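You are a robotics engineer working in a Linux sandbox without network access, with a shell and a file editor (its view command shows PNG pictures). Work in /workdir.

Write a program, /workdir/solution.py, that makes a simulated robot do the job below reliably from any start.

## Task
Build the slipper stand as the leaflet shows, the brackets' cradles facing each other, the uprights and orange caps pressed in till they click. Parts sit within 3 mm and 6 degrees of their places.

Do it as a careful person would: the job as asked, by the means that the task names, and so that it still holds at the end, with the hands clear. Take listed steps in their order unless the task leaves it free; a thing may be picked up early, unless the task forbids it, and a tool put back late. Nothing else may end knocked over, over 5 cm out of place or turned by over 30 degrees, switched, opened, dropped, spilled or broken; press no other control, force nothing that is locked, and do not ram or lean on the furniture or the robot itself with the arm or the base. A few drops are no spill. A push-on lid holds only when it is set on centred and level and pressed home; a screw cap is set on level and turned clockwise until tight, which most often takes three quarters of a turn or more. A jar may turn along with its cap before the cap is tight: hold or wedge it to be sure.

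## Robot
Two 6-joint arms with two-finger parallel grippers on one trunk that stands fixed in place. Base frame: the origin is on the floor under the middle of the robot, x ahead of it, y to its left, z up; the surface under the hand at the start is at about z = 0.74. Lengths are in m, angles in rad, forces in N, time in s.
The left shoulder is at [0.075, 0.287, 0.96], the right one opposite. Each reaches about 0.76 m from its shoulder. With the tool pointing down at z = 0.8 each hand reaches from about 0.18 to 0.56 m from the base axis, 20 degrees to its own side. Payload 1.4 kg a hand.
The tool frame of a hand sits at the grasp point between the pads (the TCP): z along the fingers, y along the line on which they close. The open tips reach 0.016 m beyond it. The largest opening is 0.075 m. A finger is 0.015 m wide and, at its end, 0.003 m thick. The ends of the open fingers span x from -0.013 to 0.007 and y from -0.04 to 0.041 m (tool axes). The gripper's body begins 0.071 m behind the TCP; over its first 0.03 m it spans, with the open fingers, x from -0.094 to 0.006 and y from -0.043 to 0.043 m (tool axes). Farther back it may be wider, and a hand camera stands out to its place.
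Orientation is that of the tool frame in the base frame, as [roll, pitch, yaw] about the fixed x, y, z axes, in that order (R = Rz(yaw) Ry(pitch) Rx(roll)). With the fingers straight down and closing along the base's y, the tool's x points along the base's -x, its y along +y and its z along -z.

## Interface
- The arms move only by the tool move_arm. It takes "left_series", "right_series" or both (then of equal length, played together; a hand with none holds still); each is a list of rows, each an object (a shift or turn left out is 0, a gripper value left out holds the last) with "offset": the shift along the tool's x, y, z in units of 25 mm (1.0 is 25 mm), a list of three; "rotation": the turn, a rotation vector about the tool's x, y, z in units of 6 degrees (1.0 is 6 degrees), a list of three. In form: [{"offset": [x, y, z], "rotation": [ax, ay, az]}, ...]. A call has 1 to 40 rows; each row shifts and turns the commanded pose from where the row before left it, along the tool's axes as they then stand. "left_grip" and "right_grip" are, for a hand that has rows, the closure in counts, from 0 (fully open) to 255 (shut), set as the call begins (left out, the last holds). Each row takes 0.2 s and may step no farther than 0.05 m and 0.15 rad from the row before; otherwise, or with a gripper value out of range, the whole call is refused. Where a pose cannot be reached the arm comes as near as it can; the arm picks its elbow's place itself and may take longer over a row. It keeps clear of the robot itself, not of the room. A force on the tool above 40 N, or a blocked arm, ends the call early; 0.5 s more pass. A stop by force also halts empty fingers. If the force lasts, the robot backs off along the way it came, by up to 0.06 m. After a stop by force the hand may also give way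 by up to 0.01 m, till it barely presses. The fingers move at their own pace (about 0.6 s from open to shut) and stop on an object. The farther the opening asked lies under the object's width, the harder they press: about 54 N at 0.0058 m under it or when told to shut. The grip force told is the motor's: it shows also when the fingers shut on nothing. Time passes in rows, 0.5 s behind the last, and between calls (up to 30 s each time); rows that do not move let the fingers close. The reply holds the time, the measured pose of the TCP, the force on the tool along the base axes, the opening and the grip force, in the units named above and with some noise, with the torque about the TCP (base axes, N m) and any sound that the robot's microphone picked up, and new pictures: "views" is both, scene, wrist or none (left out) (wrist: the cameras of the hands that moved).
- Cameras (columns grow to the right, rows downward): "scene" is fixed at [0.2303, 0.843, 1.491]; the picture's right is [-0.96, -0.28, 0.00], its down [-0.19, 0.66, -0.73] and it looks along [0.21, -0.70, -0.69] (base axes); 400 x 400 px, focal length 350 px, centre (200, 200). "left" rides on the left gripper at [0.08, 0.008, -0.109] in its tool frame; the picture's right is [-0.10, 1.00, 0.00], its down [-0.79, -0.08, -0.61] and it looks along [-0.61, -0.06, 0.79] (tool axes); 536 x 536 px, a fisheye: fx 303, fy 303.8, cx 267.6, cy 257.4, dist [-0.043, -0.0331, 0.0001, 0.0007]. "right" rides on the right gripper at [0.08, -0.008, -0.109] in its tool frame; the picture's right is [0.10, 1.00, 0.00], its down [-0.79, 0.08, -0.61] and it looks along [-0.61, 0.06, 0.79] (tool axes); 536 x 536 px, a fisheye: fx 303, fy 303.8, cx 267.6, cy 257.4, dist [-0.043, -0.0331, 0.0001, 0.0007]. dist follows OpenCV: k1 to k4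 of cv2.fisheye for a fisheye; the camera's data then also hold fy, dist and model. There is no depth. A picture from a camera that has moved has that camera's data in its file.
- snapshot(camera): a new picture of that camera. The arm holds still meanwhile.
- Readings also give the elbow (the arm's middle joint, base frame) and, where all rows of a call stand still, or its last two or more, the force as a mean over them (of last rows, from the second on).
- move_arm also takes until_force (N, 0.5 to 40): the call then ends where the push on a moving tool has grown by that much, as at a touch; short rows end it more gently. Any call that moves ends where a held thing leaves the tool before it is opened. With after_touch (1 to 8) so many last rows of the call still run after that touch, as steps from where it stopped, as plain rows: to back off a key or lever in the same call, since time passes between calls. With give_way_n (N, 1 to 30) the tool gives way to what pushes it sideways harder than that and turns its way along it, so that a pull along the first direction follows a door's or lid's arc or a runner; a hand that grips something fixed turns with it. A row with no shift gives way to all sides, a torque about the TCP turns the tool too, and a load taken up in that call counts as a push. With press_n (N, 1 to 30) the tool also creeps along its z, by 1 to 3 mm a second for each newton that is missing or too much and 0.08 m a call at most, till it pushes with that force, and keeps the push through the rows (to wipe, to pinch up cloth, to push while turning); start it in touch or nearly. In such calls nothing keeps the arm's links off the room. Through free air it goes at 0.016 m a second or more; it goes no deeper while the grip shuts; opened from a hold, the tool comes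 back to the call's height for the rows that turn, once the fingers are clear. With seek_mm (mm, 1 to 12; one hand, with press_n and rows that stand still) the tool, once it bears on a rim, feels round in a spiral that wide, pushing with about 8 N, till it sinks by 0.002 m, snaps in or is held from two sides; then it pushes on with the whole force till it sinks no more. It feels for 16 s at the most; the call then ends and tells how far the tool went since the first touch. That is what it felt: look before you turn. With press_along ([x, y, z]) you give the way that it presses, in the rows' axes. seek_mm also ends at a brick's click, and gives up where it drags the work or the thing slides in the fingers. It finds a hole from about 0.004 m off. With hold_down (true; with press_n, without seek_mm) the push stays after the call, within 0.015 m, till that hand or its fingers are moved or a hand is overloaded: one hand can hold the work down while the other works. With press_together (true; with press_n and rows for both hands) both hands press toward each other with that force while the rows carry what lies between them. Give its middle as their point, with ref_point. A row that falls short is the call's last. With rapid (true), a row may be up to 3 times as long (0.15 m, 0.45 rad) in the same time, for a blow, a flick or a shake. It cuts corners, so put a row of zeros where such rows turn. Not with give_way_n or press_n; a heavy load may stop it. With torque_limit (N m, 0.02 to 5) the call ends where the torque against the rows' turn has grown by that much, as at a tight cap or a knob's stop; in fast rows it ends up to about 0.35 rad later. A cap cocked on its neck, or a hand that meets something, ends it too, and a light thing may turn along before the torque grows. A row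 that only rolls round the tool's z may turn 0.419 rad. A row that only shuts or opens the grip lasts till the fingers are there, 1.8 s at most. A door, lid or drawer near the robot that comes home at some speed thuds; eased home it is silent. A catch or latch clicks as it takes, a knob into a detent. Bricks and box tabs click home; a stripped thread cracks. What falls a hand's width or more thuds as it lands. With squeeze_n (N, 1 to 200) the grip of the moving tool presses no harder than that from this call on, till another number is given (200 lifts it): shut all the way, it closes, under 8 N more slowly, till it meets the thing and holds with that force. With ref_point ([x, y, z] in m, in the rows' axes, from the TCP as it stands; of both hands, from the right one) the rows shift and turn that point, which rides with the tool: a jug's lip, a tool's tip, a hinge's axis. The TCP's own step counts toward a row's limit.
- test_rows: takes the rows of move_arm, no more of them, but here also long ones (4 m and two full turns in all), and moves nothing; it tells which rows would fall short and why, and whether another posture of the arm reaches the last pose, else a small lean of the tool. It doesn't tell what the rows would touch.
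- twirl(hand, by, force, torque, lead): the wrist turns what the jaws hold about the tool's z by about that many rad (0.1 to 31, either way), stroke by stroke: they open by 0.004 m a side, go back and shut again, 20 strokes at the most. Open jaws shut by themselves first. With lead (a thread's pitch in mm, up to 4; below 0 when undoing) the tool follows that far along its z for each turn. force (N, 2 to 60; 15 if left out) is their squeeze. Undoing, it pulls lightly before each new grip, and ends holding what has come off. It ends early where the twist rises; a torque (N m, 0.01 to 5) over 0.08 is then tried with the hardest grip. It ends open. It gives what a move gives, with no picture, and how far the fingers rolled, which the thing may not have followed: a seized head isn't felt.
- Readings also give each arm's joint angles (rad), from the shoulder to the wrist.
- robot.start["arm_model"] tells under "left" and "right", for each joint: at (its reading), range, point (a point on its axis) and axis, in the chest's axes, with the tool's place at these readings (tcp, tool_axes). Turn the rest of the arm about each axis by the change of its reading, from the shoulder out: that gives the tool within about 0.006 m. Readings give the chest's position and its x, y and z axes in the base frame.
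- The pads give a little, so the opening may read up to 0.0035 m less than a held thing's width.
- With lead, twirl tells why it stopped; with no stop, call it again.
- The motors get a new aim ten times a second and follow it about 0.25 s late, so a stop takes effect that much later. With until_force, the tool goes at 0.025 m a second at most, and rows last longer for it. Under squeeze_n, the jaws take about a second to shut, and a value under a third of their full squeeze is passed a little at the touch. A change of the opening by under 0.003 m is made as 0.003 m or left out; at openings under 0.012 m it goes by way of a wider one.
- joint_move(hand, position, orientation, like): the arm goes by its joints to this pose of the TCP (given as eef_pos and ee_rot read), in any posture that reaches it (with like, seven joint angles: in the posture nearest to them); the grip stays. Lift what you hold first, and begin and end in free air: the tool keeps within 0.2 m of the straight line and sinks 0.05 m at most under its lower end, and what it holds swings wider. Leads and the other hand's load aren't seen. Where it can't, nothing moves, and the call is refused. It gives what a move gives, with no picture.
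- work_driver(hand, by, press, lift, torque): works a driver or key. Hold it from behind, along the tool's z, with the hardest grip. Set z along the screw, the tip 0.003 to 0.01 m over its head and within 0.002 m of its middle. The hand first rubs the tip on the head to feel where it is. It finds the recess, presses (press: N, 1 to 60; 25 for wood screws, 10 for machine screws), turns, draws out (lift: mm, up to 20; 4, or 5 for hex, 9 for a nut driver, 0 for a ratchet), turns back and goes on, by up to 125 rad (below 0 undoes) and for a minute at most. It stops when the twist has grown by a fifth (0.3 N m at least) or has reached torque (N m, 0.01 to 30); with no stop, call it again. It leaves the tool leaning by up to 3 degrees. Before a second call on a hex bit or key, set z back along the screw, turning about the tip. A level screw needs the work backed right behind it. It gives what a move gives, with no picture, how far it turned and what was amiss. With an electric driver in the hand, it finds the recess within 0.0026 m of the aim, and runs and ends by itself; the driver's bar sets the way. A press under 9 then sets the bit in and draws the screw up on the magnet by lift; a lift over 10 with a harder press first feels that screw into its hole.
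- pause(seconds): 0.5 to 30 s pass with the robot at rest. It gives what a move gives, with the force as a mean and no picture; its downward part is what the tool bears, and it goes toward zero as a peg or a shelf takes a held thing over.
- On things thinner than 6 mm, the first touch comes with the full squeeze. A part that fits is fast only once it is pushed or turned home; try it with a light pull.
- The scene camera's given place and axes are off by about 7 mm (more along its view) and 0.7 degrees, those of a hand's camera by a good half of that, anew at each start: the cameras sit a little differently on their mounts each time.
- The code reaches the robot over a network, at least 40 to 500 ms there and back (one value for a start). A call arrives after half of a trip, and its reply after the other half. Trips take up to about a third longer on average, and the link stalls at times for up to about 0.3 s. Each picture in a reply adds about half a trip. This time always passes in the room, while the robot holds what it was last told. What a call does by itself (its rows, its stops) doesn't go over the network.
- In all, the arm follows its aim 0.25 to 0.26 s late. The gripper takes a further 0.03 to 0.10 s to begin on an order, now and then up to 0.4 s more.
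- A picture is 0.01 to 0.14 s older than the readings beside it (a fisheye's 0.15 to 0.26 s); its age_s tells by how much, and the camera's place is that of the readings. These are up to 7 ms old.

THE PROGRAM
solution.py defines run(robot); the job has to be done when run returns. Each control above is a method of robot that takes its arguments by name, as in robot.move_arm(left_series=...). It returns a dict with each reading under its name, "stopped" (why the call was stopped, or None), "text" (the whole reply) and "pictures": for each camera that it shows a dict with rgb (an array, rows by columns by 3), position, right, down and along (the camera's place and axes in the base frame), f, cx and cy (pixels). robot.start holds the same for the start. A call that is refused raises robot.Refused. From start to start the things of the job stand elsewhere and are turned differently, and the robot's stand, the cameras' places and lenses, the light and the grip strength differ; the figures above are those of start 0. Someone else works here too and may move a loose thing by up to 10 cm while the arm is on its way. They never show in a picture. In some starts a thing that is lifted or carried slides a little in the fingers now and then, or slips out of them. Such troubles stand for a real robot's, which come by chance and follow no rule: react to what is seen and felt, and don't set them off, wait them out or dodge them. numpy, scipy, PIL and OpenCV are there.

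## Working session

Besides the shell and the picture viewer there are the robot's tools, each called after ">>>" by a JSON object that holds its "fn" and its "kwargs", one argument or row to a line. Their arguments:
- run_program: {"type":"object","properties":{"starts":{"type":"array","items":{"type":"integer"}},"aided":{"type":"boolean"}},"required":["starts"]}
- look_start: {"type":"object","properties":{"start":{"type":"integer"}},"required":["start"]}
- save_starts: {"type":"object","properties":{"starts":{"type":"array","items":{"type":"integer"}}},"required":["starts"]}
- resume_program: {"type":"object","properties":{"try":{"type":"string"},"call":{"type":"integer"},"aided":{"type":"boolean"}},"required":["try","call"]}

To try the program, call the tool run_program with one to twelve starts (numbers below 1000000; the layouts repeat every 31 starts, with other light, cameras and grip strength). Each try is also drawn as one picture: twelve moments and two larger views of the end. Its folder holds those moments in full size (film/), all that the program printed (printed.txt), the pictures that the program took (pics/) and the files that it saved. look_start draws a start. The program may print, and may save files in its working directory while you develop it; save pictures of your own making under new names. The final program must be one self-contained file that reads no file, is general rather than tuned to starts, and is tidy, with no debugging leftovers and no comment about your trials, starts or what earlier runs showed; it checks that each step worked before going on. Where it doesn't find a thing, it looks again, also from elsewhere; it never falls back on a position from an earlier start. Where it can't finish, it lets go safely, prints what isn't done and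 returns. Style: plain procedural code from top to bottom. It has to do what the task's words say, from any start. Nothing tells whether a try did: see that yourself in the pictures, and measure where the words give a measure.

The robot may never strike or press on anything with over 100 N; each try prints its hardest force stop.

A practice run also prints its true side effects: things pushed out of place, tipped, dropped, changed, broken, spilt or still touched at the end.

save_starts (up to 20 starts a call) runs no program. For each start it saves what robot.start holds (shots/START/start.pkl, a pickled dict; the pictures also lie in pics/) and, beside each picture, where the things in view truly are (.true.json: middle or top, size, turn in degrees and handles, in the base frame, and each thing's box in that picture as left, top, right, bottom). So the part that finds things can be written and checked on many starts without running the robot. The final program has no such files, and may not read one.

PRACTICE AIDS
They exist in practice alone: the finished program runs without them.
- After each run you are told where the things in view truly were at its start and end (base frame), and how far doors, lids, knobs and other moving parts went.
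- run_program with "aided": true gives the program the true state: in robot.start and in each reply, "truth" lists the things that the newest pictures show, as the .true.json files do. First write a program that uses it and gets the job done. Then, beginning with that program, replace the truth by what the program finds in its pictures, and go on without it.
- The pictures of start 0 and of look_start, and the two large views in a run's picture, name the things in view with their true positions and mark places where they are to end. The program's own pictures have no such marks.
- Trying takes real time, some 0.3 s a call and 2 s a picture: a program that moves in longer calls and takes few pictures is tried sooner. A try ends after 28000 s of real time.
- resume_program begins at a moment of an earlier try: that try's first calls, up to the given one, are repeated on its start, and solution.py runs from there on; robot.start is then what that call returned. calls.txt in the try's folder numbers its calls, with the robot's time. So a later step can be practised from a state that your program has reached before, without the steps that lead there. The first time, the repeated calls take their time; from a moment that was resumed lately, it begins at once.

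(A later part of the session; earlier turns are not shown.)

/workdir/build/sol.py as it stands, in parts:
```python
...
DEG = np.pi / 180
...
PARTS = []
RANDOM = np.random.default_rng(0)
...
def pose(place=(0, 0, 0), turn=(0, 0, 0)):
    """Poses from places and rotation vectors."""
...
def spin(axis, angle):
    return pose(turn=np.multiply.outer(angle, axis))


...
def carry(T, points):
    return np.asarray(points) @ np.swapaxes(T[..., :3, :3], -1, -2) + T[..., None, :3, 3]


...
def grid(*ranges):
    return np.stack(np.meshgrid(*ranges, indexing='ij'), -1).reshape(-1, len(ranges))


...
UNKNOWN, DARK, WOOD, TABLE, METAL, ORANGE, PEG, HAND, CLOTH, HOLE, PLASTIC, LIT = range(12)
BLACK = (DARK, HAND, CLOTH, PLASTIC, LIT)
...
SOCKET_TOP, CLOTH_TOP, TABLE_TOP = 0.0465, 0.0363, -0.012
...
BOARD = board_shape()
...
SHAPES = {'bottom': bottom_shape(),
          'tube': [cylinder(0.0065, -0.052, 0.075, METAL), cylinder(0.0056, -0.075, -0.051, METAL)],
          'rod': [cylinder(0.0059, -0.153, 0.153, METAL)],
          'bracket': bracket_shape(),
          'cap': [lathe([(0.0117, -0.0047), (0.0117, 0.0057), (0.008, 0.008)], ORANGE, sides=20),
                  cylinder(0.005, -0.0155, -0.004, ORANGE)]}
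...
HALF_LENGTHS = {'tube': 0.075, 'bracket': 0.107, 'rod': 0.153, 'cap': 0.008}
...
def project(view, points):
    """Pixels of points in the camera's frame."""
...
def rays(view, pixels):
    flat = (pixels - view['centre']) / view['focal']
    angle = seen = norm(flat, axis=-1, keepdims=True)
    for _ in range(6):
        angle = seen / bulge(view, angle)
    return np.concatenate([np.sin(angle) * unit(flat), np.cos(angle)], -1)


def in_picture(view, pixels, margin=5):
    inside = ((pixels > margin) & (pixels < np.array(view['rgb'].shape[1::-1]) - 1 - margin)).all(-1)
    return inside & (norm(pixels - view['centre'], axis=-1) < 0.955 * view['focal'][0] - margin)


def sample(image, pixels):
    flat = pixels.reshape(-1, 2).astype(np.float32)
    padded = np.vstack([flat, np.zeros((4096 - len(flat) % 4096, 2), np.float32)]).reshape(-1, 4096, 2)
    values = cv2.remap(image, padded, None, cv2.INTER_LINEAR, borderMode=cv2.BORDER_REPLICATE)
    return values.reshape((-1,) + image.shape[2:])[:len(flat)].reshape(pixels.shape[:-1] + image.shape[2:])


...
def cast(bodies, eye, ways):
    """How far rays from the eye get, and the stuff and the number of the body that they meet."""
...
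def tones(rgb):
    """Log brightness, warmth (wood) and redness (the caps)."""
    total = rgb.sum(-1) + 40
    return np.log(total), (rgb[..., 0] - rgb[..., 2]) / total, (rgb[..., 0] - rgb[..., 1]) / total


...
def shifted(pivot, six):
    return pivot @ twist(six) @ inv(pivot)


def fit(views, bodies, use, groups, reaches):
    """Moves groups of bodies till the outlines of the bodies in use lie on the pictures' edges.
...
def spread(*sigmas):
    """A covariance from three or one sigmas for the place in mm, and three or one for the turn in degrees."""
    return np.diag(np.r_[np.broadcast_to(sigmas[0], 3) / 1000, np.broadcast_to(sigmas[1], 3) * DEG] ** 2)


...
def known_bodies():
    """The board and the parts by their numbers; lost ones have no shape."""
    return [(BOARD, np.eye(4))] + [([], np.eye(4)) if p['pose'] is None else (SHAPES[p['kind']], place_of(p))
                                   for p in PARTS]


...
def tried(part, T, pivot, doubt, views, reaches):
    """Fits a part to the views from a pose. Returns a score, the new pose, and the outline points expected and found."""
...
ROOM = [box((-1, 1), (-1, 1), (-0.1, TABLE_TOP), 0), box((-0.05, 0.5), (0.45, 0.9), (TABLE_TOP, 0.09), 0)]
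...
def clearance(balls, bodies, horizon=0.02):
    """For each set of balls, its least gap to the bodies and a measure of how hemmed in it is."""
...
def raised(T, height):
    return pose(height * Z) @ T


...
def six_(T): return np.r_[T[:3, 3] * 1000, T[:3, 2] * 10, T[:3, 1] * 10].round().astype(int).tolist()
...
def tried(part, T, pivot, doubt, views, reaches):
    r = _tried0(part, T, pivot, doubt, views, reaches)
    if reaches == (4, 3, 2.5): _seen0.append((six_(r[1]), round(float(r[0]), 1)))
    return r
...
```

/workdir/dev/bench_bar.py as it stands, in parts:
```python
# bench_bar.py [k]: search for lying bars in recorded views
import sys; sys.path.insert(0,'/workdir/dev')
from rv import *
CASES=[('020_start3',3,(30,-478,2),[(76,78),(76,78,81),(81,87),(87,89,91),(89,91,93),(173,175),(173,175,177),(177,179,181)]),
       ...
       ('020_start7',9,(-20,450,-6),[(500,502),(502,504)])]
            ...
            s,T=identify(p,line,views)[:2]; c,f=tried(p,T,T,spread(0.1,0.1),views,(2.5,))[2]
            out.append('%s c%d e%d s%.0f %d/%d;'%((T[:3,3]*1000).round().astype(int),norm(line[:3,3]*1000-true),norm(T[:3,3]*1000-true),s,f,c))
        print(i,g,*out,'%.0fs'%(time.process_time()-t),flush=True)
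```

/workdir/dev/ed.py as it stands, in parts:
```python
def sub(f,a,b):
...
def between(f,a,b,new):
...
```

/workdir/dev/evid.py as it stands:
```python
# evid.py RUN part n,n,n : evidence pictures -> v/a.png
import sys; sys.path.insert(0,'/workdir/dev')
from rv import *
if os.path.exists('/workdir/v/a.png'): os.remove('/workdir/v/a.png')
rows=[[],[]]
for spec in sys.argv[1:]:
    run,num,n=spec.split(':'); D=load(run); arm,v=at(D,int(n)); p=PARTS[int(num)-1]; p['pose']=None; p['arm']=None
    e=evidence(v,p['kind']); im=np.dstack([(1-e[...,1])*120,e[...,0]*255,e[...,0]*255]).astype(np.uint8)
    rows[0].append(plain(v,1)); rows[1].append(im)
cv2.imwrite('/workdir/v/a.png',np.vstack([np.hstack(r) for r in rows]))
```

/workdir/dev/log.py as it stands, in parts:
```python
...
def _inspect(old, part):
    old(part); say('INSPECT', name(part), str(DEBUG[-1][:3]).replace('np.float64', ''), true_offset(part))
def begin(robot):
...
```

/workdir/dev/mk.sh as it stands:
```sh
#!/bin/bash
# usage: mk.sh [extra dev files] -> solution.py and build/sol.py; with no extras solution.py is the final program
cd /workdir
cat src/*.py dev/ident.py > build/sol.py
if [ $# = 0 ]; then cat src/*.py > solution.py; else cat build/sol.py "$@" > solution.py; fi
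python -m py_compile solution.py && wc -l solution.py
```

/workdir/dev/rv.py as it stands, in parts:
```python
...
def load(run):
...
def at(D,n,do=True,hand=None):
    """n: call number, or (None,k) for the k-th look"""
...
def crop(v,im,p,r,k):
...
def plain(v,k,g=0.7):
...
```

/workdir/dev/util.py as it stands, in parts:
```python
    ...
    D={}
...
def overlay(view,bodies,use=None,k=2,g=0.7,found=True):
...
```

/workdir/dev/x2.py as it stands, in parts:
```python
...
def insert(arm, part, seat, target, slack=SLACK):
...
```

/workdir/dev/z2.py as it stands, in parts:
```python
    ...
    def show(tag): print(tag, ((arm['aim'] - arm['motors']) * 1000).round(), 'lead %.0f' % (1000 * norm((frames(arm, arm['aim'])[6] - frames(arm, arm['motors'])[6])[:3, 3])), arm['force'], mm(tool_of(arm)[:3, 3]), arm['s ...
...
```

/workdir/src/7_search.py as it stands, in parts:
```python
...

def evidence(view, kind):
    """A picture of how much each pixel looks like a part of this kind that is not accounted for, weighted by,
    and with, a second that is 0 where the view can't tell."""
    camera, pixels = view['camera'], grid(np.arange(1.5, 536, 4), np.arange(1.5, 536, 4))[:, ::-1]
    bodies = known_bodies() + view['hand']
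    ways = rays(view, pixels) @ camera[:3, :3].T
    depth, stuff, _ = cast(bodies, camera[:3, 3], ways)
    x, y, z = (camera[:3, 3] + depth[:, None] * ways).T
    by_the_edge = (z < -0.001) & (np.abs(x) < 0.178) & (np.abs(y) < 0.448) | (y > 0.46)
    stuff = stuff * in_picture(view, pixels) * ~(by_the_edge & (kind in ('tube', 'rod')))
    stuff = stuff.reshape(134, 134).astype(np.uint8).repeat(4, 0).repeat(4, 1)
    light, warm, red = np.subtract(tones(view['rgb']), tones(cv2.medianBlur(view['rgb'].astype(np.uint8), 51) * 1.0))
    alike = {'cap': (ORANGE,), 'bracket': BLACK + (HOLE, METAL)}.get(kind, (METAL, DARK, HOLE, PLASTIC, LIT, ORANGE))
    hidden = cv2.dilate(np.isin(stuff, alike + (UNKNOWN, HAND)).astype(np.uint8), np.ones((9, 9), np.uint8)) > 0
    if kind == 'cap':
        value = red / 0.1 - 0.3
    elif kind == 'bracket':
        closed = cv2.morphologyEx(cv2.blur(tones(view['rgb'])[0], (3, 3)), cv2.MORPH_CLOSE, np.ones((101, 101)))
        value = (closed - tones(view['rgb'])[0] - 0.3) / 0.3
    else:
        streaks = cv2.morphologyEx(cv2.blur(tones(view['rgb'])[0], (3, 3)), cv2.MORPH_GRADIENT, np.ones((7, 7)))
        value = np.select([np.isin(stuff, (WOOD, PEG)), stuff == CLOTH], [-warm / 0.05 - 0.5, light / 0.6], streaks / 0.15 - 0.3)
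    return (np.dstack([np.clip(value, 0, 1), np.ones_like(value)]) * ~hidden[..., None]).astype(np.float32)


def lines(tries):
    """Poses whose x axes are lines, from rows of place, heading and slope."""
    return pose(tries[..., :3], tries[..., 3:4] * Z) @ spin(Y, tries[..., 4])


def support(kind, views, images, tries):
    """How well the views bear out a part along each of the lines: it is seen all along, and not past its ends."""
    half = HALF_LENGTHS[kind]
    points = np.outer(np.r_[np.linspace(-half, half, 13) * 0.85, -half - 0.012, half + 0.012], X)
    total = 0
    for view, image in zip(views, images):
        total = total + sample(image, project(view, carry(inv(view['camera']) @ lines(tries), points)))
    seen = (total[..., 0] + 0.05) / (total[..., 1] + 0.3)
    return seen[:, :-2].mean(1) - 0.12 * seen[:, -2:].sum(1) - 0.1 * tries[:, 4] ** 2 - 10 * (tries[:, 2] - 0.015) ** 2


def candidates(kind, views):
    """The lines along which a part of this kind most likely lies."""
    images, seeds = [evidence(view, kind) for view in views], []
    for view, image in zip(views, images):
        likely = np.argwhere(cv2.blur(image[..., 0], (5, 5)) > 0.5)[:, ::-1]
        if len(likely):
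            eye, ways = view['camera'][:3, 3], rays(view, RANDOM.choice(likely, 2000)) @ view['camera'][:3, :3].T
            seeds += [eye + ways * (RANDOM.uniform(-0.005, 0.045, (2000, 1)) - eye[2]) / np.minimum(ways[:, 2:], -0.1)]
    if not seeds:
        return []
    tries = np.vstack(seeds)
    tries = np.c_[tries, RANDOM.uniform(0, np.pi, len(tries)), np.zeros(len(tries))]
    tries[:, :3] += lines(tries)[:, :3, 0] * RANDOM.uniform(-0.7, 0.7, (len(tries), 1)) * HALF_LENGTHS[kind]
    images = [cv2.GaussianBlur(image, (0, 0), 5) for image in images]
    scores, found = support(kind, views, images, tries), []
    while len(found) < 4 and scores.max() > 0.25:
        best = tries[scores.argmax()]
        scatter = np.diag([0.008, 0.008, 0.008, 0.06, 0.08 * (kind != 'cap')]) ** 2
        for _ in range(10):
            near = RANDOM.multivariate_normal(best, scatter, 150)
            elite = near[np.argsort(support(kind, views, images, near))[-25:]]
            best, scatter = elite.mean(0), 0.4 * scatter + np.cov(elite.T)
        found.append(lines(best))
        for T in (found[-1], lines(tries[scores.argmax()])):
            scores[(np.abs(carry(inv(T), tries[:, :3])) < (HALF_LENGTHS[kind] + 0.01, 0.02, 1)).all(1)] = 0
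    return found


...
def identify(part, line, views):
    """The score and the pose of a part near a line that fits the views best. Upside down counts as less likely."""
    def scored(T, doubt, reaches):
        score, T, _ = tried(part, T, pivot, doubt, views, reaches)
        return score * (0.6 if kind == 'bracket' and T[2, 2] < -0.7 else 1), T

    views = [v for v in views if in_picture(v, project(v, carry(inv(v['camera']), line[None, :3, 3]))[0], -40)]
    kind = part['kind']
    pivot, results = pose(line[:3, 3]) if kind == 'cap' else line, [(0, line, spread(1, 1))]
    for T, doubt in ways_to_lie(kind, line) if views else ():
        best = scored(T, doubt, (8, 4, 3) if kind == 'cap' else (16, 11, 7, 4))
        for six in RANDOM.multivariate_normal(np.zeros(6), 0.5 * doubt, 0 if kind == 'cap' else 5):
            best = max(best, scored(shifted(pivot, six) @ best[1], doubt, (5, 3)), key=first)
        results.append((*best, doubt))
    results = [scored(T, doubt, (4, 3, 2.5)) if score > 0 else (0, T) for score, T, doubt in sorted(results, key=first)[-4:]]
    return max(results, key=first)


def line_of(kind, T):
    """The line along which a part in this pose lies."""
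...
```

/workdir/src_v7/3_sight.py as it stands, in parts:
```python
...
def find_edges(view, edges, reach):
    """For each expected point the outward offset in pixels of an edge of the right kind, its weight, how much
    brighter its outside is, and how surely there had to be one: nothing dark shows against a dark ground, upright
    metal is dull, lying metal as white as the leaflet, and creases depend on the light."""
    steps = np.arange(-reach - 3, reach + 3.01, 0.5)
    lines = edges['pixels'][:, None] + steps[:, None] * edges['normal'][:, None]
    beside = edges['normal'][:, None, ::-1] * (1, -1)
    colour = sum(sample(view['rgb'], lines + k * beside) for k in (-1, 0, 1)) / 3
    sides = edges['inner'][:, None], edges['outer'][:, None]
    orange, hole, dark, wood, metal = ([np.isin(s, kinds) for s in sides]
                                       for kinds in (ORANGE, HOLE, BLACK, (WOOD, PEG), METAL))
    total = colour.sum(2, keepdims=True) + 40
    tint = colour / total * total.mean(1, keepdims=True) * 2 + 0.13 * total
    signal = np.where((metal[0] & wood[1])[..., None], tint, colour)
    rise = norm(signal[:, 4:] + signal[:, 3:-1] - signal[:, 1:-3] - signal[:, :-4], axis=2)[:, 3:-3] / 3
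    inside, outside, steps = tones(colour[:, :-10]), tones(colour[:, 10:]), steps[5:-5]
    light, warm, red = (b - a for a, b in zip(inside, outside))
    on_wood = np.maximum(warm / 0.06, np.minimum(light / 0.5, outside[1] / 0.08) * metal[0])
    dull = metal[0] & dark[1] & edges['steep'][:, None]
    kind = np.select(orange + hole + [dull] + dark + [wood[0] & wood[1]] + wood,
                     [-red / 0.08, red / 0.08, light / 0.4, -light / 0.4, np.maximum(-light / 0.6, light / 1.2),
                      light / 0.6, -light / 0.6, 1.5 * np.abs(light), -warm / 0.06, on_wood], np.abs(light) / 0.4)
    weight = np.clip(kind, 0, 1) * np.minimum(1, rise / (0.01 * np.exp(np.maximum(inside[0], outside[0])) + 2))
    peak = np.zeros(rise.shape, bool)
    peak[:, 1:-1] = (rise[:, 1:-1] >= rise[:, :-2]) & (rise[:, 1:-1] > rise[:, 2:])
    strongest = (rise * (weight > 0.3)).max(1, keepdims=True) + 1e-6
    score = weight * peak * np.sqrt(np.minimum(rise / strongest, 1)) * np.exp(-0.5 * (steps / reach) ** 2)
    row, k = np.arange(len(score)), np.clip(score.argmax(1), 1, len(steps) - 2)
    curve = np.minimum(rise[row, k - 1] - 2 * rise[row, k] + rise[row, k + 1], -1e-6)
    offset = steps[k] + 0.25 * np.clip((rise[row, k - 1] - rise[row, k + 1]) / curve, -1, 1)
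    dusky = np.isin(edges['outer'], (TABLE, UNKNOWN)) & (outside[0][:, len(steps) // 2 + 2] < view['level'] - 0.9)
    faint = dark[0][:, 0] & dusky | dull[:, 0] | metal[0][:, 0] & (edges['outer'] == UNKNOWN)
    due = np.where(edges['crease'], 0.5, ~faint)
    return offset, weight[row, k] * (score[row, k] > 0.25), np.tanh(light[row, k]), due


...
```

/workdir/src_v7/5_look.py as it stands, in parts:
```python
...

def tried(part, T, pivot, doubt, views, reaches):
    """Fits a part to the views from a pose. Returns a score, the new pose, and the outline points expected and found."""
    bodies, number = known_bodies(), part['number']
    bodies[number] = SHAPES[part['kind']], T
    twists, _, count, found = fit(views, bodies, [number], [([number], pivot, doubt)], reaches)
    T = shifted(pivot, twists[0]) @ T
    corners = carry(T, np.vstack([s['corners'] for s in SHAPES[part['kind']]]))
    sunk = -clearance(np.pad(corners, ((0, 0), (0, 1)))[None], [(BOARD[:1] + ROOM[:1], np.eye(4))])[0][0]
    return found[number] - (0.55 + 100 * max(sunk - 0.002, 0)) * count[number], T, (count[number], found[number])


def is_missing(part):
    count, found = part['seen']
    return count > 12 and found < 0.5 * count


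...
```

View /workdir/v/a.png

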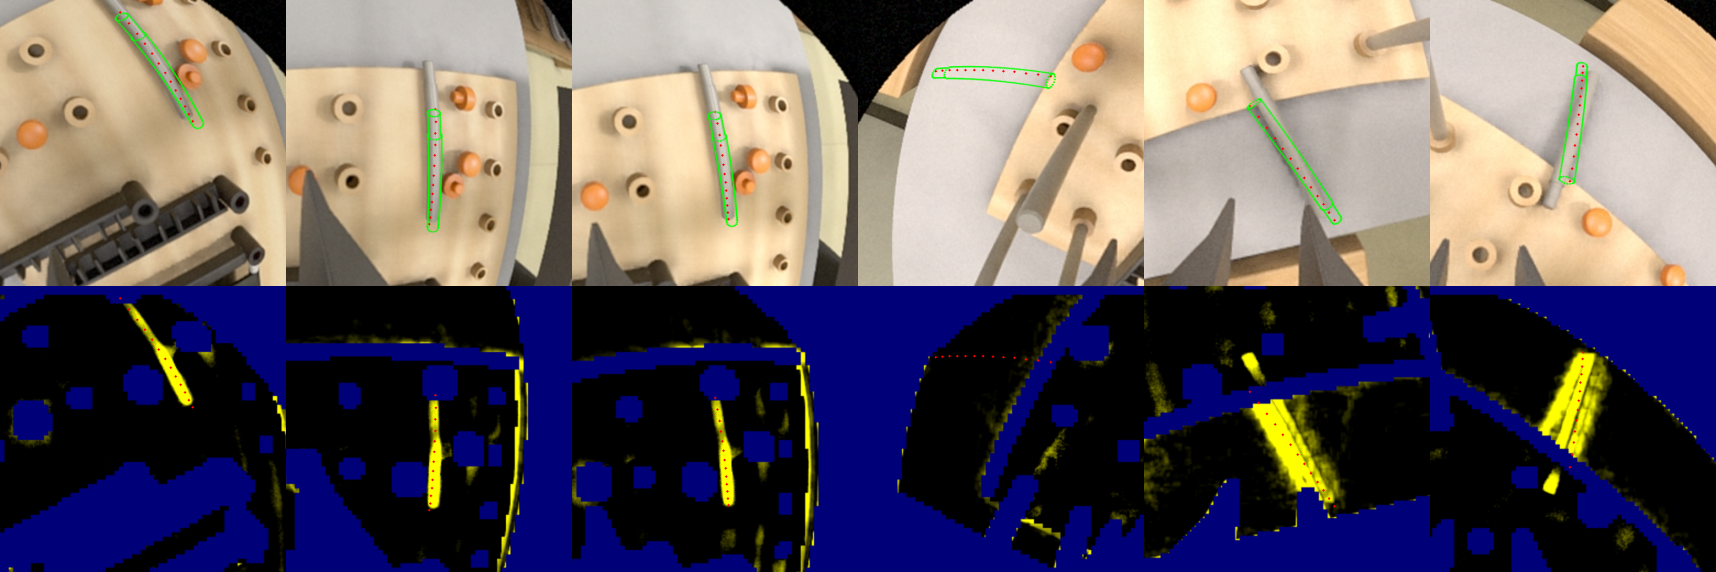

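```bash
cd /workdir && cat > /tmp/e.py <<'E'
import sys; sys.path.insert(0,'/workdir/dev')
from ed import *
f='src/7_search.py'
between(f,"def evidence(","def lines(",'''def stuff_in(view, margin):
    """A picture of the stuff that a view should show, left unknown round the board's edge by a margin."""
    camera, pixels = view['camera'], grid(np.arange(1.5, 536, 4), np.arange(1.5, 536, 4))[:, ::-1]
    ways = rays(view, pixels) @ camera[:3, :3].T
    depth, stuff, _ = cast(known_bodies() + view['hand'], camera[:3, 3], ways)
    x, y, z = (camera[:3, 3] + depth[:, None] * ways).T
    by_the_edge = (z < -0.001) & (np.abs(x) < 0.17 + margin) & (-0.44 - margin < y) & ((y < 0.44 + margin) | (y > 0.46))
    stuff = stuff * in_picture(view, pixels) * ~(by_the_edge & (margin > 0) | (z < -0.001) & (x < -0.21 + 2 * margin))
    return stuff.reshape(134, 134).astype(np.uint8).repeat(4, 0).repeat(4, 1)


def evidence(view, kind):
    """A picture of how much each pixel looks like a part of this kind that is not accounted for, weighted by,
    and with, a second that is 0 where the view can't tell."""
    stuff = stuff_in(view, 0.008 * (kind in ('tube', 'rod')))
    light, warm, red = tones(view['rgb'])
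    around, smooth = tones(cv2.medianBlur(view['rgb'].astype(np.uint8), 51) * 1.0), cv2.blur(light, (3, 3))
    if kind == 'cap':
        alike, value = (ORANGE,), (red - around[2]) / 0.1 - 0.3
    elif kind == 'bracket':
        closed = cv2.morphologyEx(smooth, cv2.MORPH_CLOSE, np.ones((101, 101)))
        alike, value = BLACK + (HOLE, METAL), (closed - light - 0.3) / 0.3
    else:
        pale = np.median(np.r_[warm[stuff == WOOD], 0.1]) - warm
        streaks = cv2.morphologyEx(smooth, cv2.MORPH_GRADIENT, np.ones((7, 7)))
        alike = METAL, DARK, HOLE, PLASTIC, LIT, ORANGE
        value = np.select([np.isin(stuff, (WOOD, PEG)), stuff == CLOTH], [pale / 0.05 - 0.6, (light - around[0]) / 0.6],
                          streaks / 0.15 - 0.3)
    hidden = cv2.dilate(np.isin(stuff, alike + (UNKNOWN, HAND)).astype(np.uint8), np.ones((9, 9), np.uint8)) > 0
    return (np.dstack([np.clip(value, 0, 1), np.ones_like(value)]) * ~hidden[..., None]).astype(np.float32)


''')
between(f,"def support(","def candidates(",'''def support(kind, views, images, tries):
    """How well the views bear out a part along each of the lines: it is seen all along, and not past its ends.
    It should lie low and level, but not in the ground."""
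    half, total = HALF_LENGTHS[kind], 0
    points = carry(lines(tries), np.outer(np.r_[np.linspace(-half, half, 13) * 0.85, -half - 0.012, half + 0.012], X))
    for view, image in zip(views, images):
        total = total + sample(image, project(view, carry(inv(view['camera']), points)))
    seen = (total[..., 0] + 0.05) / (total[..., 1] + 0.3)
    ground = TABLE_TOP * (np.abs(points[:, :-2, :2]) > (0.17, 0.44)).any(-1)
    sunk = np.maximum(ground + 0.005 - points[:, :-2, 2], 0).max(1)
    return (seen[:, :-2].mean(1) - 0.12 * seen[:, -2:].sum(1) - 0.5 * tries[:, 4] ** 2 - 10 * (tries[:, 2] - 0.015) ** 2
            - 20 * sunk)


''')
sub(f,'''        for six in RANDOM.multivariate_normal(np.zeros(6), 0.5 * doubt, 0 if kind == 'cap' else 5):
            best = max(best, scored(shifted(pivot, six) @ best[1], doubt, (5, 3)), key=first)
''','''        jolts = RANDOM.multivariate_normal(np.zeros(6), 0.5 * doubt, 5)
        slides = np.outer(grid(0.5 ** np.arange(1, 5), (-1, 1)).prod(1), np.eye(6)[0]) * HALF_LENGTHS[kind]
        for six in {'cap': [], 'bracket': jolts}.get(kind, [*jolts[:2], *slides, *jolts[2:]]):
            best = max(best, scored(shifted(line_of(kind, best[1]), six) @ best[1], doubt, (5, 3)), key=first)
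''')
E
python /tmp/e.py; dev/mk.sh dev/dbg.py dev/log.py dev/y1.py; python dev/evid.py 020_start3:3:78 020_start17:5:156 020_start7:9:416; (timeout 500 python dev/bench_bar.py 0 > /tmp/b0.txt 2>&1 &); timeout 500 python dev/bench_bar.py 123; sleep 25; cat /tmp/b0.txt
```

```text
1998 solution.py
1 [154, 156] [ -41 -373    5] c3 e6 s28 93/120; [-194 -426   12] c135 e156 s8 25/30; 1s
1 [154, 156, 158] [ -48 -373    7] c2 e1 s28 135/192; [-188 -399    0] c138 e143 s0 27/85; [ -40 -371    7] c4 e6 s41 143/190; [-185 -401    2] c127 e141 s0 22/84; 3s
1 [172, 174] [ -50 -374   18] c16 e11 s14 85/127; [171  11  13] c402 e440 s0 12/22; [173 -35  10] c401 e402 s0 0/1; [ 171 -170    9] c268 e296 s0 5/25; 2s
1 [172, 174, 176] [ -48 -373   10] c16 e3 s38 140/189; [174 -32   6] c405 e405 s0 0/5; [181  17   1] c403 e451 s0 0/1; [-114 -435   -5] c92 e92 s0 37/62; 2s
2 [414, 416] [-17 434   6] c40 e1 s85 219/246; [189 476  32] c90 e213 s0 64/150; [304 638   1] c287 e381 s4 20/29; [115 680  13] c224 e280 s10 21/21; 1s
2 [482, 484] [-18 434   6] c6 e1 s97 248/273; [-18 434   6] c129 e1 s97 244/271; [244 479  40] c130 e267 s0 48/189; [238 469  56] c118 e263 s0 54/202; 1s
2 [414, 416, 482] [-18 434   6] c15 e1 s142 362/400; [-18 434   6] c131 e1 s151 367/399; [  2 330  15] c105 e104 s35 244/380; [  0 221  16] c218 e213 s56 164/196; 2s
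3 [500, 502] [ -5 450  -5] c119 e15 s33 198/237; [138 480   2] c137 e161 s0 63/289; [-21 434  -5] c26 e15 s0 38/88; [318 559  -5] c229 e355 s0 31/74; 1s
3 [502, 504] [105 444  -5] c124 e125 s0 39/120; [229 497   1] c132 e253 s0 56/172; [322 621   3] c290 e382 s9 31/38; [201 527  31] c249 e237 s0 28/143; 1s
0 [76, 78] [-141 -123   12] c365 e393 s0 13/41; [-149 -200   19] c321 e331 s0 13/56; [ 187 -235   29] c285 e290 s0 8/14; [ 178 -230   20] c286 e289 s0 9/26; 1s
0 [76, 78, 81] [ 198 -141   13] c340 e376 s9 29/36; [-149 -182    8] c366 e345 s0 18/54; [  30 -482    5] c6 e4 s0 69/220; [ 195 -144   19] c330 e372 s11 29/33; 2s
0 [81, 87] [  18 -437    2] c16 e43 s0 31/104; [ 198 -142   10] c331 e376 s20 46/47; [ 199 -139    9] c332 e378 s19 44/46; [  44 -482   49] c63 e49 s0 18/67; 2s
0 [87, 89, 91] [  24 -501    5] c14 e23 s4 13/18; [-146 -271    7] c321 e271 s0 20/177; [ 187 -117   18] c325 e394 s23 52/52; [ 186 -135   18] c325 e376 s22 58/67; 3s
0 [89, 91, 93] [  31 -520    7] c19 e42 s0 15/28; [-153 -252   13] c337 e290 s0 15/216; [ 215 -112   18] c355 e410 s38 85/85; [ 186 -117   21] c356 e393 s14 38/44; 3s
0 [173, 175] [  22 -491    5] c26 e15 s0 39/104; [  28 -528   12] c30 e51 s0 24/66; [  27 -507    4] c26 e29 s0 38/90; [  27 -512   27] c62 e42 s0 14/73; 2s
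0 [173, 175, 177] [  18 -476    3] c27 e11 s0 74/188; [  17 -475    7] c26 e14 s0 77/192; [  30 -527   -1] c9 e49 s2 78/131; [ 187 -197   -5] c290 e321 s0 6/19; 2s
0 [177, 179, 181] [ 195 -196    8] c323 e326 s0 20/85; [-140  -79   15] c372 e433 s0 9/41; [  29 -481    3] c7 e2 s0 51/143; [ 185 -162   13] c323 e352 s0 19/61; 2s
```

```bash
cd /workdir && cat > /tmp/e.py <<'E'
import sys; sys.path.insert(0,'/workdir/dev')
from ed import *
f='src/7_search.py'
between(f,"def stuff_in(","def evidence(",'''def stuff_in(view, kind):
    """A picture of the stuff that a view should show. Bare metal is too like the table's edges and shadows, so for
    that the table is left unknown but for its open right end."""
    camera, pixels = view['camera'], grid(np.arange(1.5, 536, 4), np.arange(1.5, 536, 4))[:, ::-1]
    ways = rays(view, pixels) @ camera[:3, :3].T
    depth, stuff, _ = cast(known_bodies() + view['hand'], camera[:3, 3], ways)
    x, y, z = (camera[:3, 3] + depth[:, None] * ways).T
    unclear = (kind in ('tube', 'rod')) & (z < -0.001) & ((y > -0.448) | (x < -0.19))
    stuff = stuff * in_picture(view, pixels) * ~unclear
    return stuff.reshape(134, 134).astype(np.uint8).repeat(4, 0).repeat(4, 1)


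''')
sub(f,"stuff_in(view, 0.008 * (kind in ('tube', 'rod')))","stuff_in(view, kind)")
E
python /tmp/e.py; dev/mk.sh dev/dbg.py dev/log.py dev/y1.py; cat > /tmp/a.py <<'E'
import sys; sys.path.insert(0,'/workdir/dev')
from rv import *
if os.path.exists('/workdir/v/a.png'): os.remove('/workdir/v/a.png')
ims=[]; D=load('020_start3')
T=lines(np.array([.030,-.478,.002,107*DEG,-6*DEG]))@spin(Y,np.pi/2)
for n in (78,81,173,175,177,179):
    arm,v=at(D,n); p=PARTS[2]; p['pose']=T; p['arm']=None; B=known_bodies()
    ims.append(np.vstack([crop(v,i,T[:3,3],110,2) for i in (plain(v,2,1),overlay(v,B+v['hand'],[3],2))]))
cv2.imwrite('/workdir/v/a.png',cv2.resize(np.hstack(ims),None,fx=.68,fy=.68,interpolation=cv2.INTER_AREA))
E
python /tmp/a.py && ls v/a.png
```

```text
1999 solution.py
v/a.png
```

View /workdir/v/a.png

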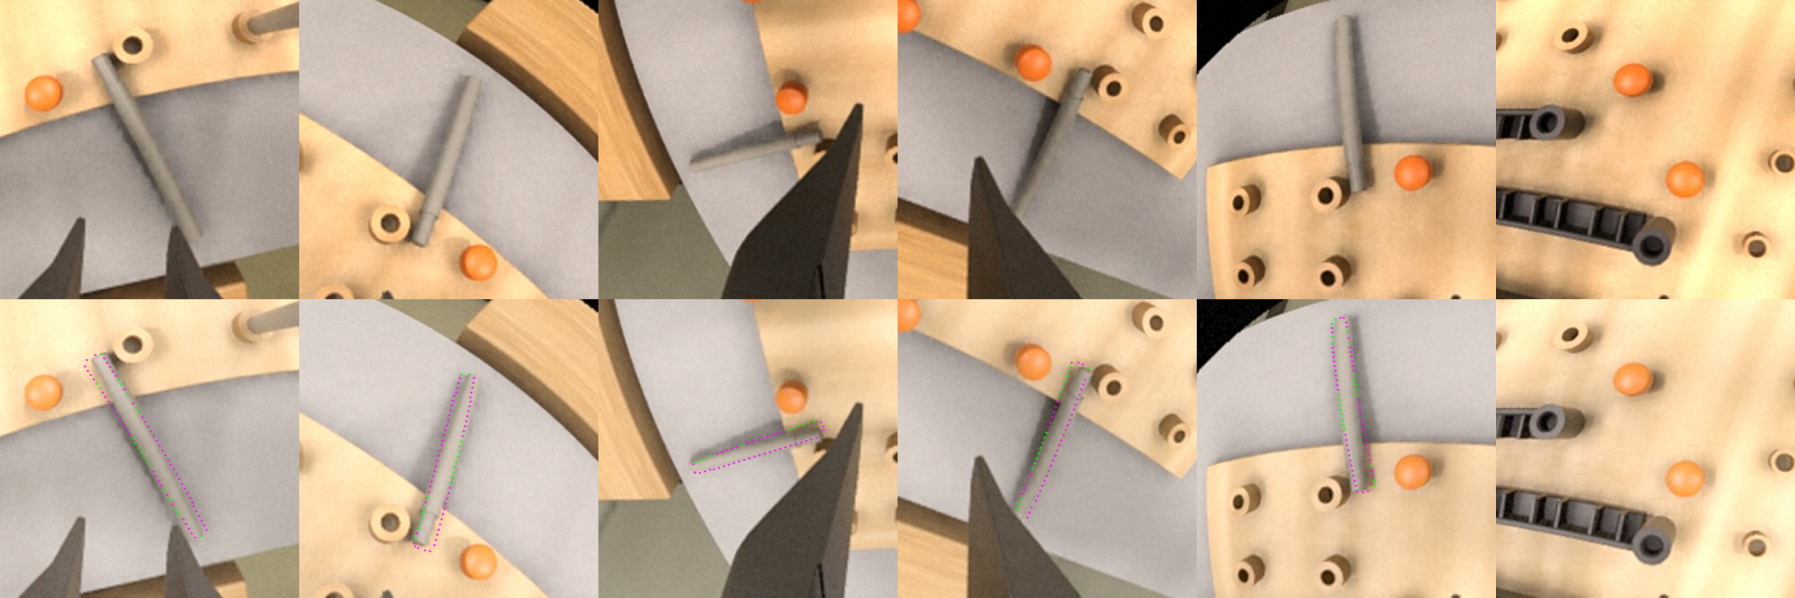

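```bash
cd /workdir && cat > /tmp/e.py <<'E'
import sys; sys.path.insert(0,'/workdir/dev')
from ed import *
f='src/3_sight.py'
sub(f,'''    kind = np.select(orange + hole + [dull] + dark + [wood[0] & wood[1]] + wood,
                     [-red / 0.08, red / 0.08, light / 0.4, -light / 0.4, np.maximum(-light / 0.6, light / 1.2),
                      light / 0.6, -light / 0.6, 1.5 * np.abs(light), -warm / 0.06, on_wood], np.abs(light) / 0.4)
''','''    grey = metal[0] & (sides[1] == TABLE) & ~edges['steep'][:, None]
    kind = np.select(orange + hole + [dull, grey] + dark + [wood[0] & wood[1]] + wood,
                     [-red / 0.08, red / 0.08, light / 0.4, -light / 0.4, np.maximum(-light / 0.6, light / 1.2),
                      np.abs(light) / 0.15, light / 0.6, -light / 0.6, 1.5 * np.abs(light), -warm / 0.06, on_wood],
                     np.abs(light) / 0.4)
''')
sub(f,"due = np.where(edges['crease'], 0.5, ~faint)","due = np.where(edges['crease'] | grey[:, 0], 0.5, ~faint)")
sub(f,'''    metal is dull, lying metal as white as the leaflet, and creases depend on the light."""''','''    metal is dull, lying metal as white as the leaflet or as grey as the table, and creases depend on the light."""''')
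E
python /tmp/e.py; dev/mk.sh dev/dbg.py dev/log.py dev/y1.py; (timeout 500 python dev/bench_bar.py 0 > /tmp/b0.txt 2>&1 &); timeout 500 python dev/bench_bar.py 123; sleep 15; cat /tmp/b0.txt
```

```text
2001 solution.py
1 [154, 156] [ -41 -373    5] c4 e6 s29 93/119; [ -48 -373    7] c7 e1 s25 94/128; 1s
1 [154, 156, 158] [ -48 -373    7] c2 e1 s32 137/190; [ -47 -373   10] c6 e3 s28 134/193; 1s
1 [172, 174] [ -49 -371   14] c15 e6 s28 92/118; [-114 -435   -4] c88 e92 s0 39/47; 1s
1 [172, 174, 176] [ -49 -372   13] c17 e5 s42 142/184; [ -98 -436   -5] c90 e82 s0 31/42; 1s
2 [414, 416] [-17 434   6] c15 e1 s91 218/234; [-17 434   6] c92 e1 s89 221/236; 1s
2 [482, 484] [-18 434   6] c63 e1 s101 243/258; [-17 434   6] c102 e1 s103 247/260; [-11 435   6] c15 e7 s100 248/266; [-17 434   6] c90 e1 s100 243/260; 1s
2 [414, 416, 482] [-17 434   6] c71 e1 s154 366/386; [-27 330  15] c103 e103 s26 219/357; [  0 221  16] c218 e212 s52 161/197; [-17 434   6] c32 e1 s154 368/387; 1s
3 [500, 502] 0s
3 [502, 504] 0s
0 [76, 78] [-140 -154   13] c365 e366 s0 10/46; [-135 -156   35] c324 e363 s0 12/56; [-133 -133   20] c348 e382 s0 7/52; [  35 -514    0] c7 e36 s0 32/78; 1s
0 [76, 78, 81] [-147 -129   12] c365 e391 s0 12/44; [  29 -480    2] c7 e1 s0 98/175; [-125 -167   25] c335 e348 s0 3/50; [-138 -116   23] c360 e399 s0 11/40; 2s
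0 [81, 87] [  35 -487    2] c17 e10 s0 27/67; [  40 -529    2] c16 e52 s8 39/56; [-144 -228   15] c315 e304 s0 9/68; [  43 -569   -7] c36 e92 s0 17/31; 1s
0 [87, 89, 91] [-147 -280    6] c320 e265 s0 21/167; [  23 -492    9] c14 e17 s3 11/14; [   4 -472   25] c29 e34 s5 15/17; [-144 -270    8] c324 e270 s0 17/176; 2s
0 [89, 91, 93] [  28 -508    5] c21 e29 s3 16/23; [-152 -248   14] c337 e294 s0 18/220; [  14 -495   21] c28 e30 s7 22/28; [  49 -432   -1] c38 e49 s0 13/20; 2s
0 [173, 175] [  24 -495    3] c26 e18 s0 36/76; [  30 -523    6] c25 e45 s5 34/54; [   8 -521   19] c28 e51 s0 31/56; [  37 -532    1] c26 e54 s4 34/53; 1s
0 [173, 175, 177] [  19 -480    5] c27 e11 s2 89/159; [  21 -487    7] c26 e14 s0 77/144; [  29 -523    1] c10 e44 s22 81/111; [  30 -517   20] c51 e43 s0 34/81; 2s
0 [177, 179, 181] [-145 -139   16] c372 e382 s0 11/50; [  29 -474    1] c8 e4 s0 55/117; [  29 -480    5] c7 e3 s0 61/117; [  22 -559    3] c24 e81 s0 19/46; 2s
```

```bash
cd /workdir && cat > /tmp/a.py <<'E'
import sys; sys.path.insert(0,'/workdir/dev')
from rv import *
if os.path.exists('/workdir/v/a.png'): os.remove('/workdir/v/a.png')
ims=[]; D=load('020_start3')
L=lines(np.array([.030,-.478,.002,107*DEG,-6*DEG])); T=L@spin(Y,-np.pi/2)
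views=[at(D,n)[1] for n in (78,81,173,175,177)]; p=PARTS[2]; p['arm']=None; p['pose']=None
for k in range(2):
    s,T,seen=tried(p,T,L,spread((8,5,4),(5,2,2)),views,(7,5,3,2.5)); print(s,six_(T),seen)
for v in views:
    p['pose']=T; B=known_bodies(); print(tried(p,T,L,spread(.01,.01),[v],(2.5,))[::2])
    ims.append(np.vstack([crop(v,i,T[:3,3],80,4) for i in (plain(v,4,1),overlay(v,B+v['hand'],[3],4))]))
cv2.imwrite('/workdir/v/a.png',cv2.resize(np.hstack(ims),None,fx=.58,fy=.58,interpolation=cv2.INTER_AREA))
E
python /tmp/a.py | sed 's/np.float64//g' && ls v/a.png
```

```text
44.125 [30, -479, 4, 2, -10, -1, -10, -2, 0] ((272.5), (194.0))
44.92499999999998 [29, -480, 4, 2, -10, -1, -10, -2, 0] ((276.5), (197.0))
((14.974999999999994), ((65.5), (51.0)))
((6.199999999999996), ((56.0), (37.0)))
((5.349999999999998), ((43.0), (29.0)))
((7.4999999999999964), ((50.0), (35.0)))
((13.799999999999997), ((64.0), (49.0)))
v/a.png
```

```bash
cd /workdir && cat > /tmp/e.py <<'E'
import sys; sys.path.insert(0,'/workdir/dev')
from ed import *
f='src/7_search.py'
between(f,"        jolts = RANDOM.multi","            best = max(best, scored(",'''        jolts = RANDOM.multivariate_normal(np.zeros(6), 0.5 * doubt, 20)
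        slides = np.outer(grid(0.5 ** np.arange(1, 5), (-1, 1)).prod(1), np.eye(6)[0]) * HALF_LENGTHS[kind]
        for six in {'cap': [], 'bracket': jolts[:5]}.get(kind, [*jolts[:6], *slides, *jolts[6:], *slides[4:]]):
''')
sub(f,'''    def scored(T, doubt, reaches):
        score, T, _ = tried(part, T, pivot, doubt, views, reaches)
''','''    def scored(T, doubt, reaches):
        score, T, _ = tried(part, T, pivot, doubt, views, reaches)
''')
E
python /tmp/e.py; dev/mk.sh dev/dbg.py dev/log.py dev/y1.py; (timeout 500 python dev/bench_bar.py 0 > /tmp/b0.txt 2>&1 &); timeout 500 python dev/bench_bar.py 12; sleep 25; cat /tmp/b0.txt
```

```text
2001 solution.py
1 [154, 156] [ -41 -373    5] c4 e6 s28 94/121; [ -45 -373   12] c7 e4 s26 98/130; 2s
1 [154, 156, 158] [ -48 -373    6] c3 e2 s34 139/191; 1s
1 [172, 174] [ -47 -373    7] c17 e0 s33 97/116; [-115 -434   -3] c88 e92 s0 46/57; 2s
1 [172, 174, 176] [ -47 -373    6] c16 e1 s55 150/175; [-114 -434   -3] c90 e92 s0 75/88; [ -47 -441    5] c68 e68 s0 4/66; 3s
2 [414, 416] [-18 434   6] c46 e1 s93 222/235; 1s
2 [482, 484] [-18 434   5] c67 e1 s103 247/260; [-18 434   6] c95 e1 s104 248/262; [-18 434   6] c70 e1 s104 248/261; 1s
2 [414, 416, 482] [-18 434   6] c27 e1 s155 367/385; [  1 330  16] c102 e104 s44 253/383; [  0 221  16] c218 e212 s54 162/196; [113 103  25] c355 e355 s0 0/0; 2s
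0 [76, 78] [-146 -151   17] c365 e371 s0 16/48; [-116 -156   29] c324 e354 s0 4/52; [-126 -174    7] c348 e341 s0 5/52; [  36 -514    7] c7 e36 s0 41/81; 3s
0 [76, 78, 81] [-145 -172   15] c366 e353 s0 19/53; [  29 -479    3] c7 e1 s0 85/173; [-161 -192   14] c351 e344 s0 9/45; [-142 -200   22] c331 e327 s0 6/62; 4s
0 [81, 87] [  29 -481    5] c16 e4 s11 53/77; [-144 -241   18] c314 e294 s0 10/63; [  30 -479    9] c15 e7 s7 48/73; [  24 -513   -4] c31 e35 s3 37/58; 3s
0 [87, 89, 91] [-143 -286   15] c320 e258 s0 18/164; [  20 -499    6] c15 e23 s6 16/18; [  -4 -441   32] c62 e58 s1 12/18; [-131 -251   23] c314 e278 s0 16/188; 4s
0 [89, 91, 93] [  30 -510    1] c20 e31 s4 18/25; [-143  -94   11] c338 e420 s0 19/212; [  45 -435   -5] c38 e45 s0 7/7; [  26 -498    1] c21 e20 s4 21/31; 4s
0 [173, 175] [  29 -513    1] c25 e35 s8 39/62; [  20 -513   16] c22 e38 s1 37/63; [  16 -502   16] c36 e31 s7 45/64; [  27 -508    4] c25 e30 s4 40/64; 3s
0 [173, 175, 177] [  31 -514   -3] c27 e36 s5 79/112; [  23 -495    3] c27 e18 s5 86/138; [  31 -514   -2] c29 e36 s20 77/109; [  15 -518   29] c28 e50 s8 66/105; 5s
0 [177, 179, 181] [-172  -79   16] c372 e447 s3 7/7; [  32 -480    6] c7 e4 s13 80/120; [-128 -131   59] c328 e385 s0 10/55; [  29 -479   15] c6 e12 s20 95/137; 4s
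```

```bash
cd /workdir && cat > /tmp/e.py <<'E'
import sys; sys.path.insert(0,'/workdir/dev')
from ed import *
f='src/5_look.py'
between(f,"def tried(","def is_missing(",'''def sunk(kind, T):
    """How deep a part in this pose would lie in the board or the table."""
    corners = carry(T, np.vstack([s['corners'] for s in SHAPES[kind]]))
    return max(-clearance(np.pad(corners, ((0, 0), (0, 1)))[None], [(BOARD[:1] + ROOM[:1], np.eye(4))])[0][0], 0)


def tried(part, T, pivot, doubt, views, reaches):
    """Fits a part to the views from a pose. Returns a score, the new pose, and the outline points expected and found."""
    bodies, number = known_bodies(), part['number']
    bodies[number] = SHAPES[part['kind']], T
    twists, _, count, found = fit(views, bodies, [number], [([number], pivot, doubt)], reaches)
    T = shifted(pivot, twists[0]) @ T
    needed = 0.55 + 100 * max(sunk(part['kind'], T) - 0.002, 0)
    return found[number] - needed * count[number], T, (count[number], found[number])


''')
f='src/7_search.py'
sub(f,'''            best = max(best, scored(shifted(line_of(kind, best[1]), six) @ best[1], doubt, (5, 3)), key=first)
''','''            T = shifted(line_of(kind, best[1]), six) @ best[1]
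            best = max(best, scored(raised(T, 1.5 * sunk(kind, T)), doubt, (7, 5, 3)), key=first)
''')
s=open('/workdir/dev/bench_bar.py').read()
s=s.replace("out.append('%s c%d","out.append('%+d '%np.sign(T[1,2])+'%s c%d")
open('/workdir/dev/bench_bar.py','w').write(s)
E
python /tmp/e.py; dev/mk.sh dev/dbg.py dev/log.py dev/y1.py; (timeout 400 python dev/bench_bar.py 0 > /tmp/b0.txt 2>&1 &); timeout 400 python dev/bench_bar.py 1; sleep 45; cat /tmp/b0.txt
```

```text
2007 solution.py
1 [154, 156] -1 [ -49 -373    5] c4 e2 s20 90/123; +1 [ -47 -373    8] c7 e1 s23 93/128; 3s
1 [154, 156, 158] +1 [ -48 -373    7] c3 e1 s34 139/193; 2s
1 [172, 174] +1 [ -48 -373    8] c17 e0 s33 97/117; -1 [ -94 -433   -1] c88 e77 s3 44/57; 3s
1 [172, 174, 176] +1 [ -47 -373    7] c16 e0 s51 148/178; +1 [-115 -446    3] c90 e100 s1 74/127; +1 [ -27 -446    3] c68 e77 s0 59/107; 5s
0 [76, 78] -1 [-142 -114   16] c365 e402 s0 14/44; +1 [-122 -189   31] c324 e327 s0 8/58; -1 [-137 -158   18] c348 e361 s0 4/57; -1 [  29 -478    3] c7 e1 s0 53/110; 5s
0 [76, 78, 81] -1 [-147 -171   16] c366 e354 s0 19/55; +1 [  29 -479    3] c7 e1 s0 87/170; -1 [-140 -113   21] c351 e403 s0 13/49; +1 [-137 -211   16] c331 e314 s0 10/69; 7s
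0 [81, 87] -1 [  30 -481    8] c16 e6 s12 55/79; +1 [-146 -259   15] c314 e281 s0 12/62; -1 [  30 -479    9] c15 e7 s10 50/74; -1 [  36 -512    7] c31 e35 s10 36/55; 5s
0 [87, 89, 91] +1 [-142 -301   14] c320 e247 s0 18/142; -1 [  13 -472   11] c15 e20 s4 14/17; -1 [   1 -460   28] c62 e43 s4 12/14; +1 [-143 -292   19] c314 e254 s0 20/146; 6s
0 [89, 91, 93] +1 [  24 -508    4] c20 e30 s7 23/28; -1 [-148 -130    7] c338 e390 s0 27/241; -1 [  75 -445    6] c38 e56 s2 15/23; +1 [  29 -512    4] c21 e33 s6 21/27; 6s
0 [173, 175] +1 [  27 -511    5] c25 e33 s3 35/61; -1 [  22 -532   18] c22 e56 s1 28/49; +1 [  17 -503   14] c36 e30 s9 48/68; +1 [  28 -516    6] c25 e37 s7 39/60; 5s
0 [173, 175, 177] +1 [  40 -513    4] c27 e36 s18 77/114; -1 [  30 -512    1] c27 e33 s20 80/112; -1 [  30 -513    1] c29 e34 s15 77/109; -1 [  23 -481   19] c28 e18 s24 113/155; 7s
0 [177, 179, 181] -1 [-173 -162   11] c372 e375 s2 17/28; +1 [  30 -479   15] c7 e12 s29 105/137; -1 [-130 -151   63] c328 e368 s0 17/63; -1 [  38 -515   11] c6 e38 s19 72/93; 6s
```

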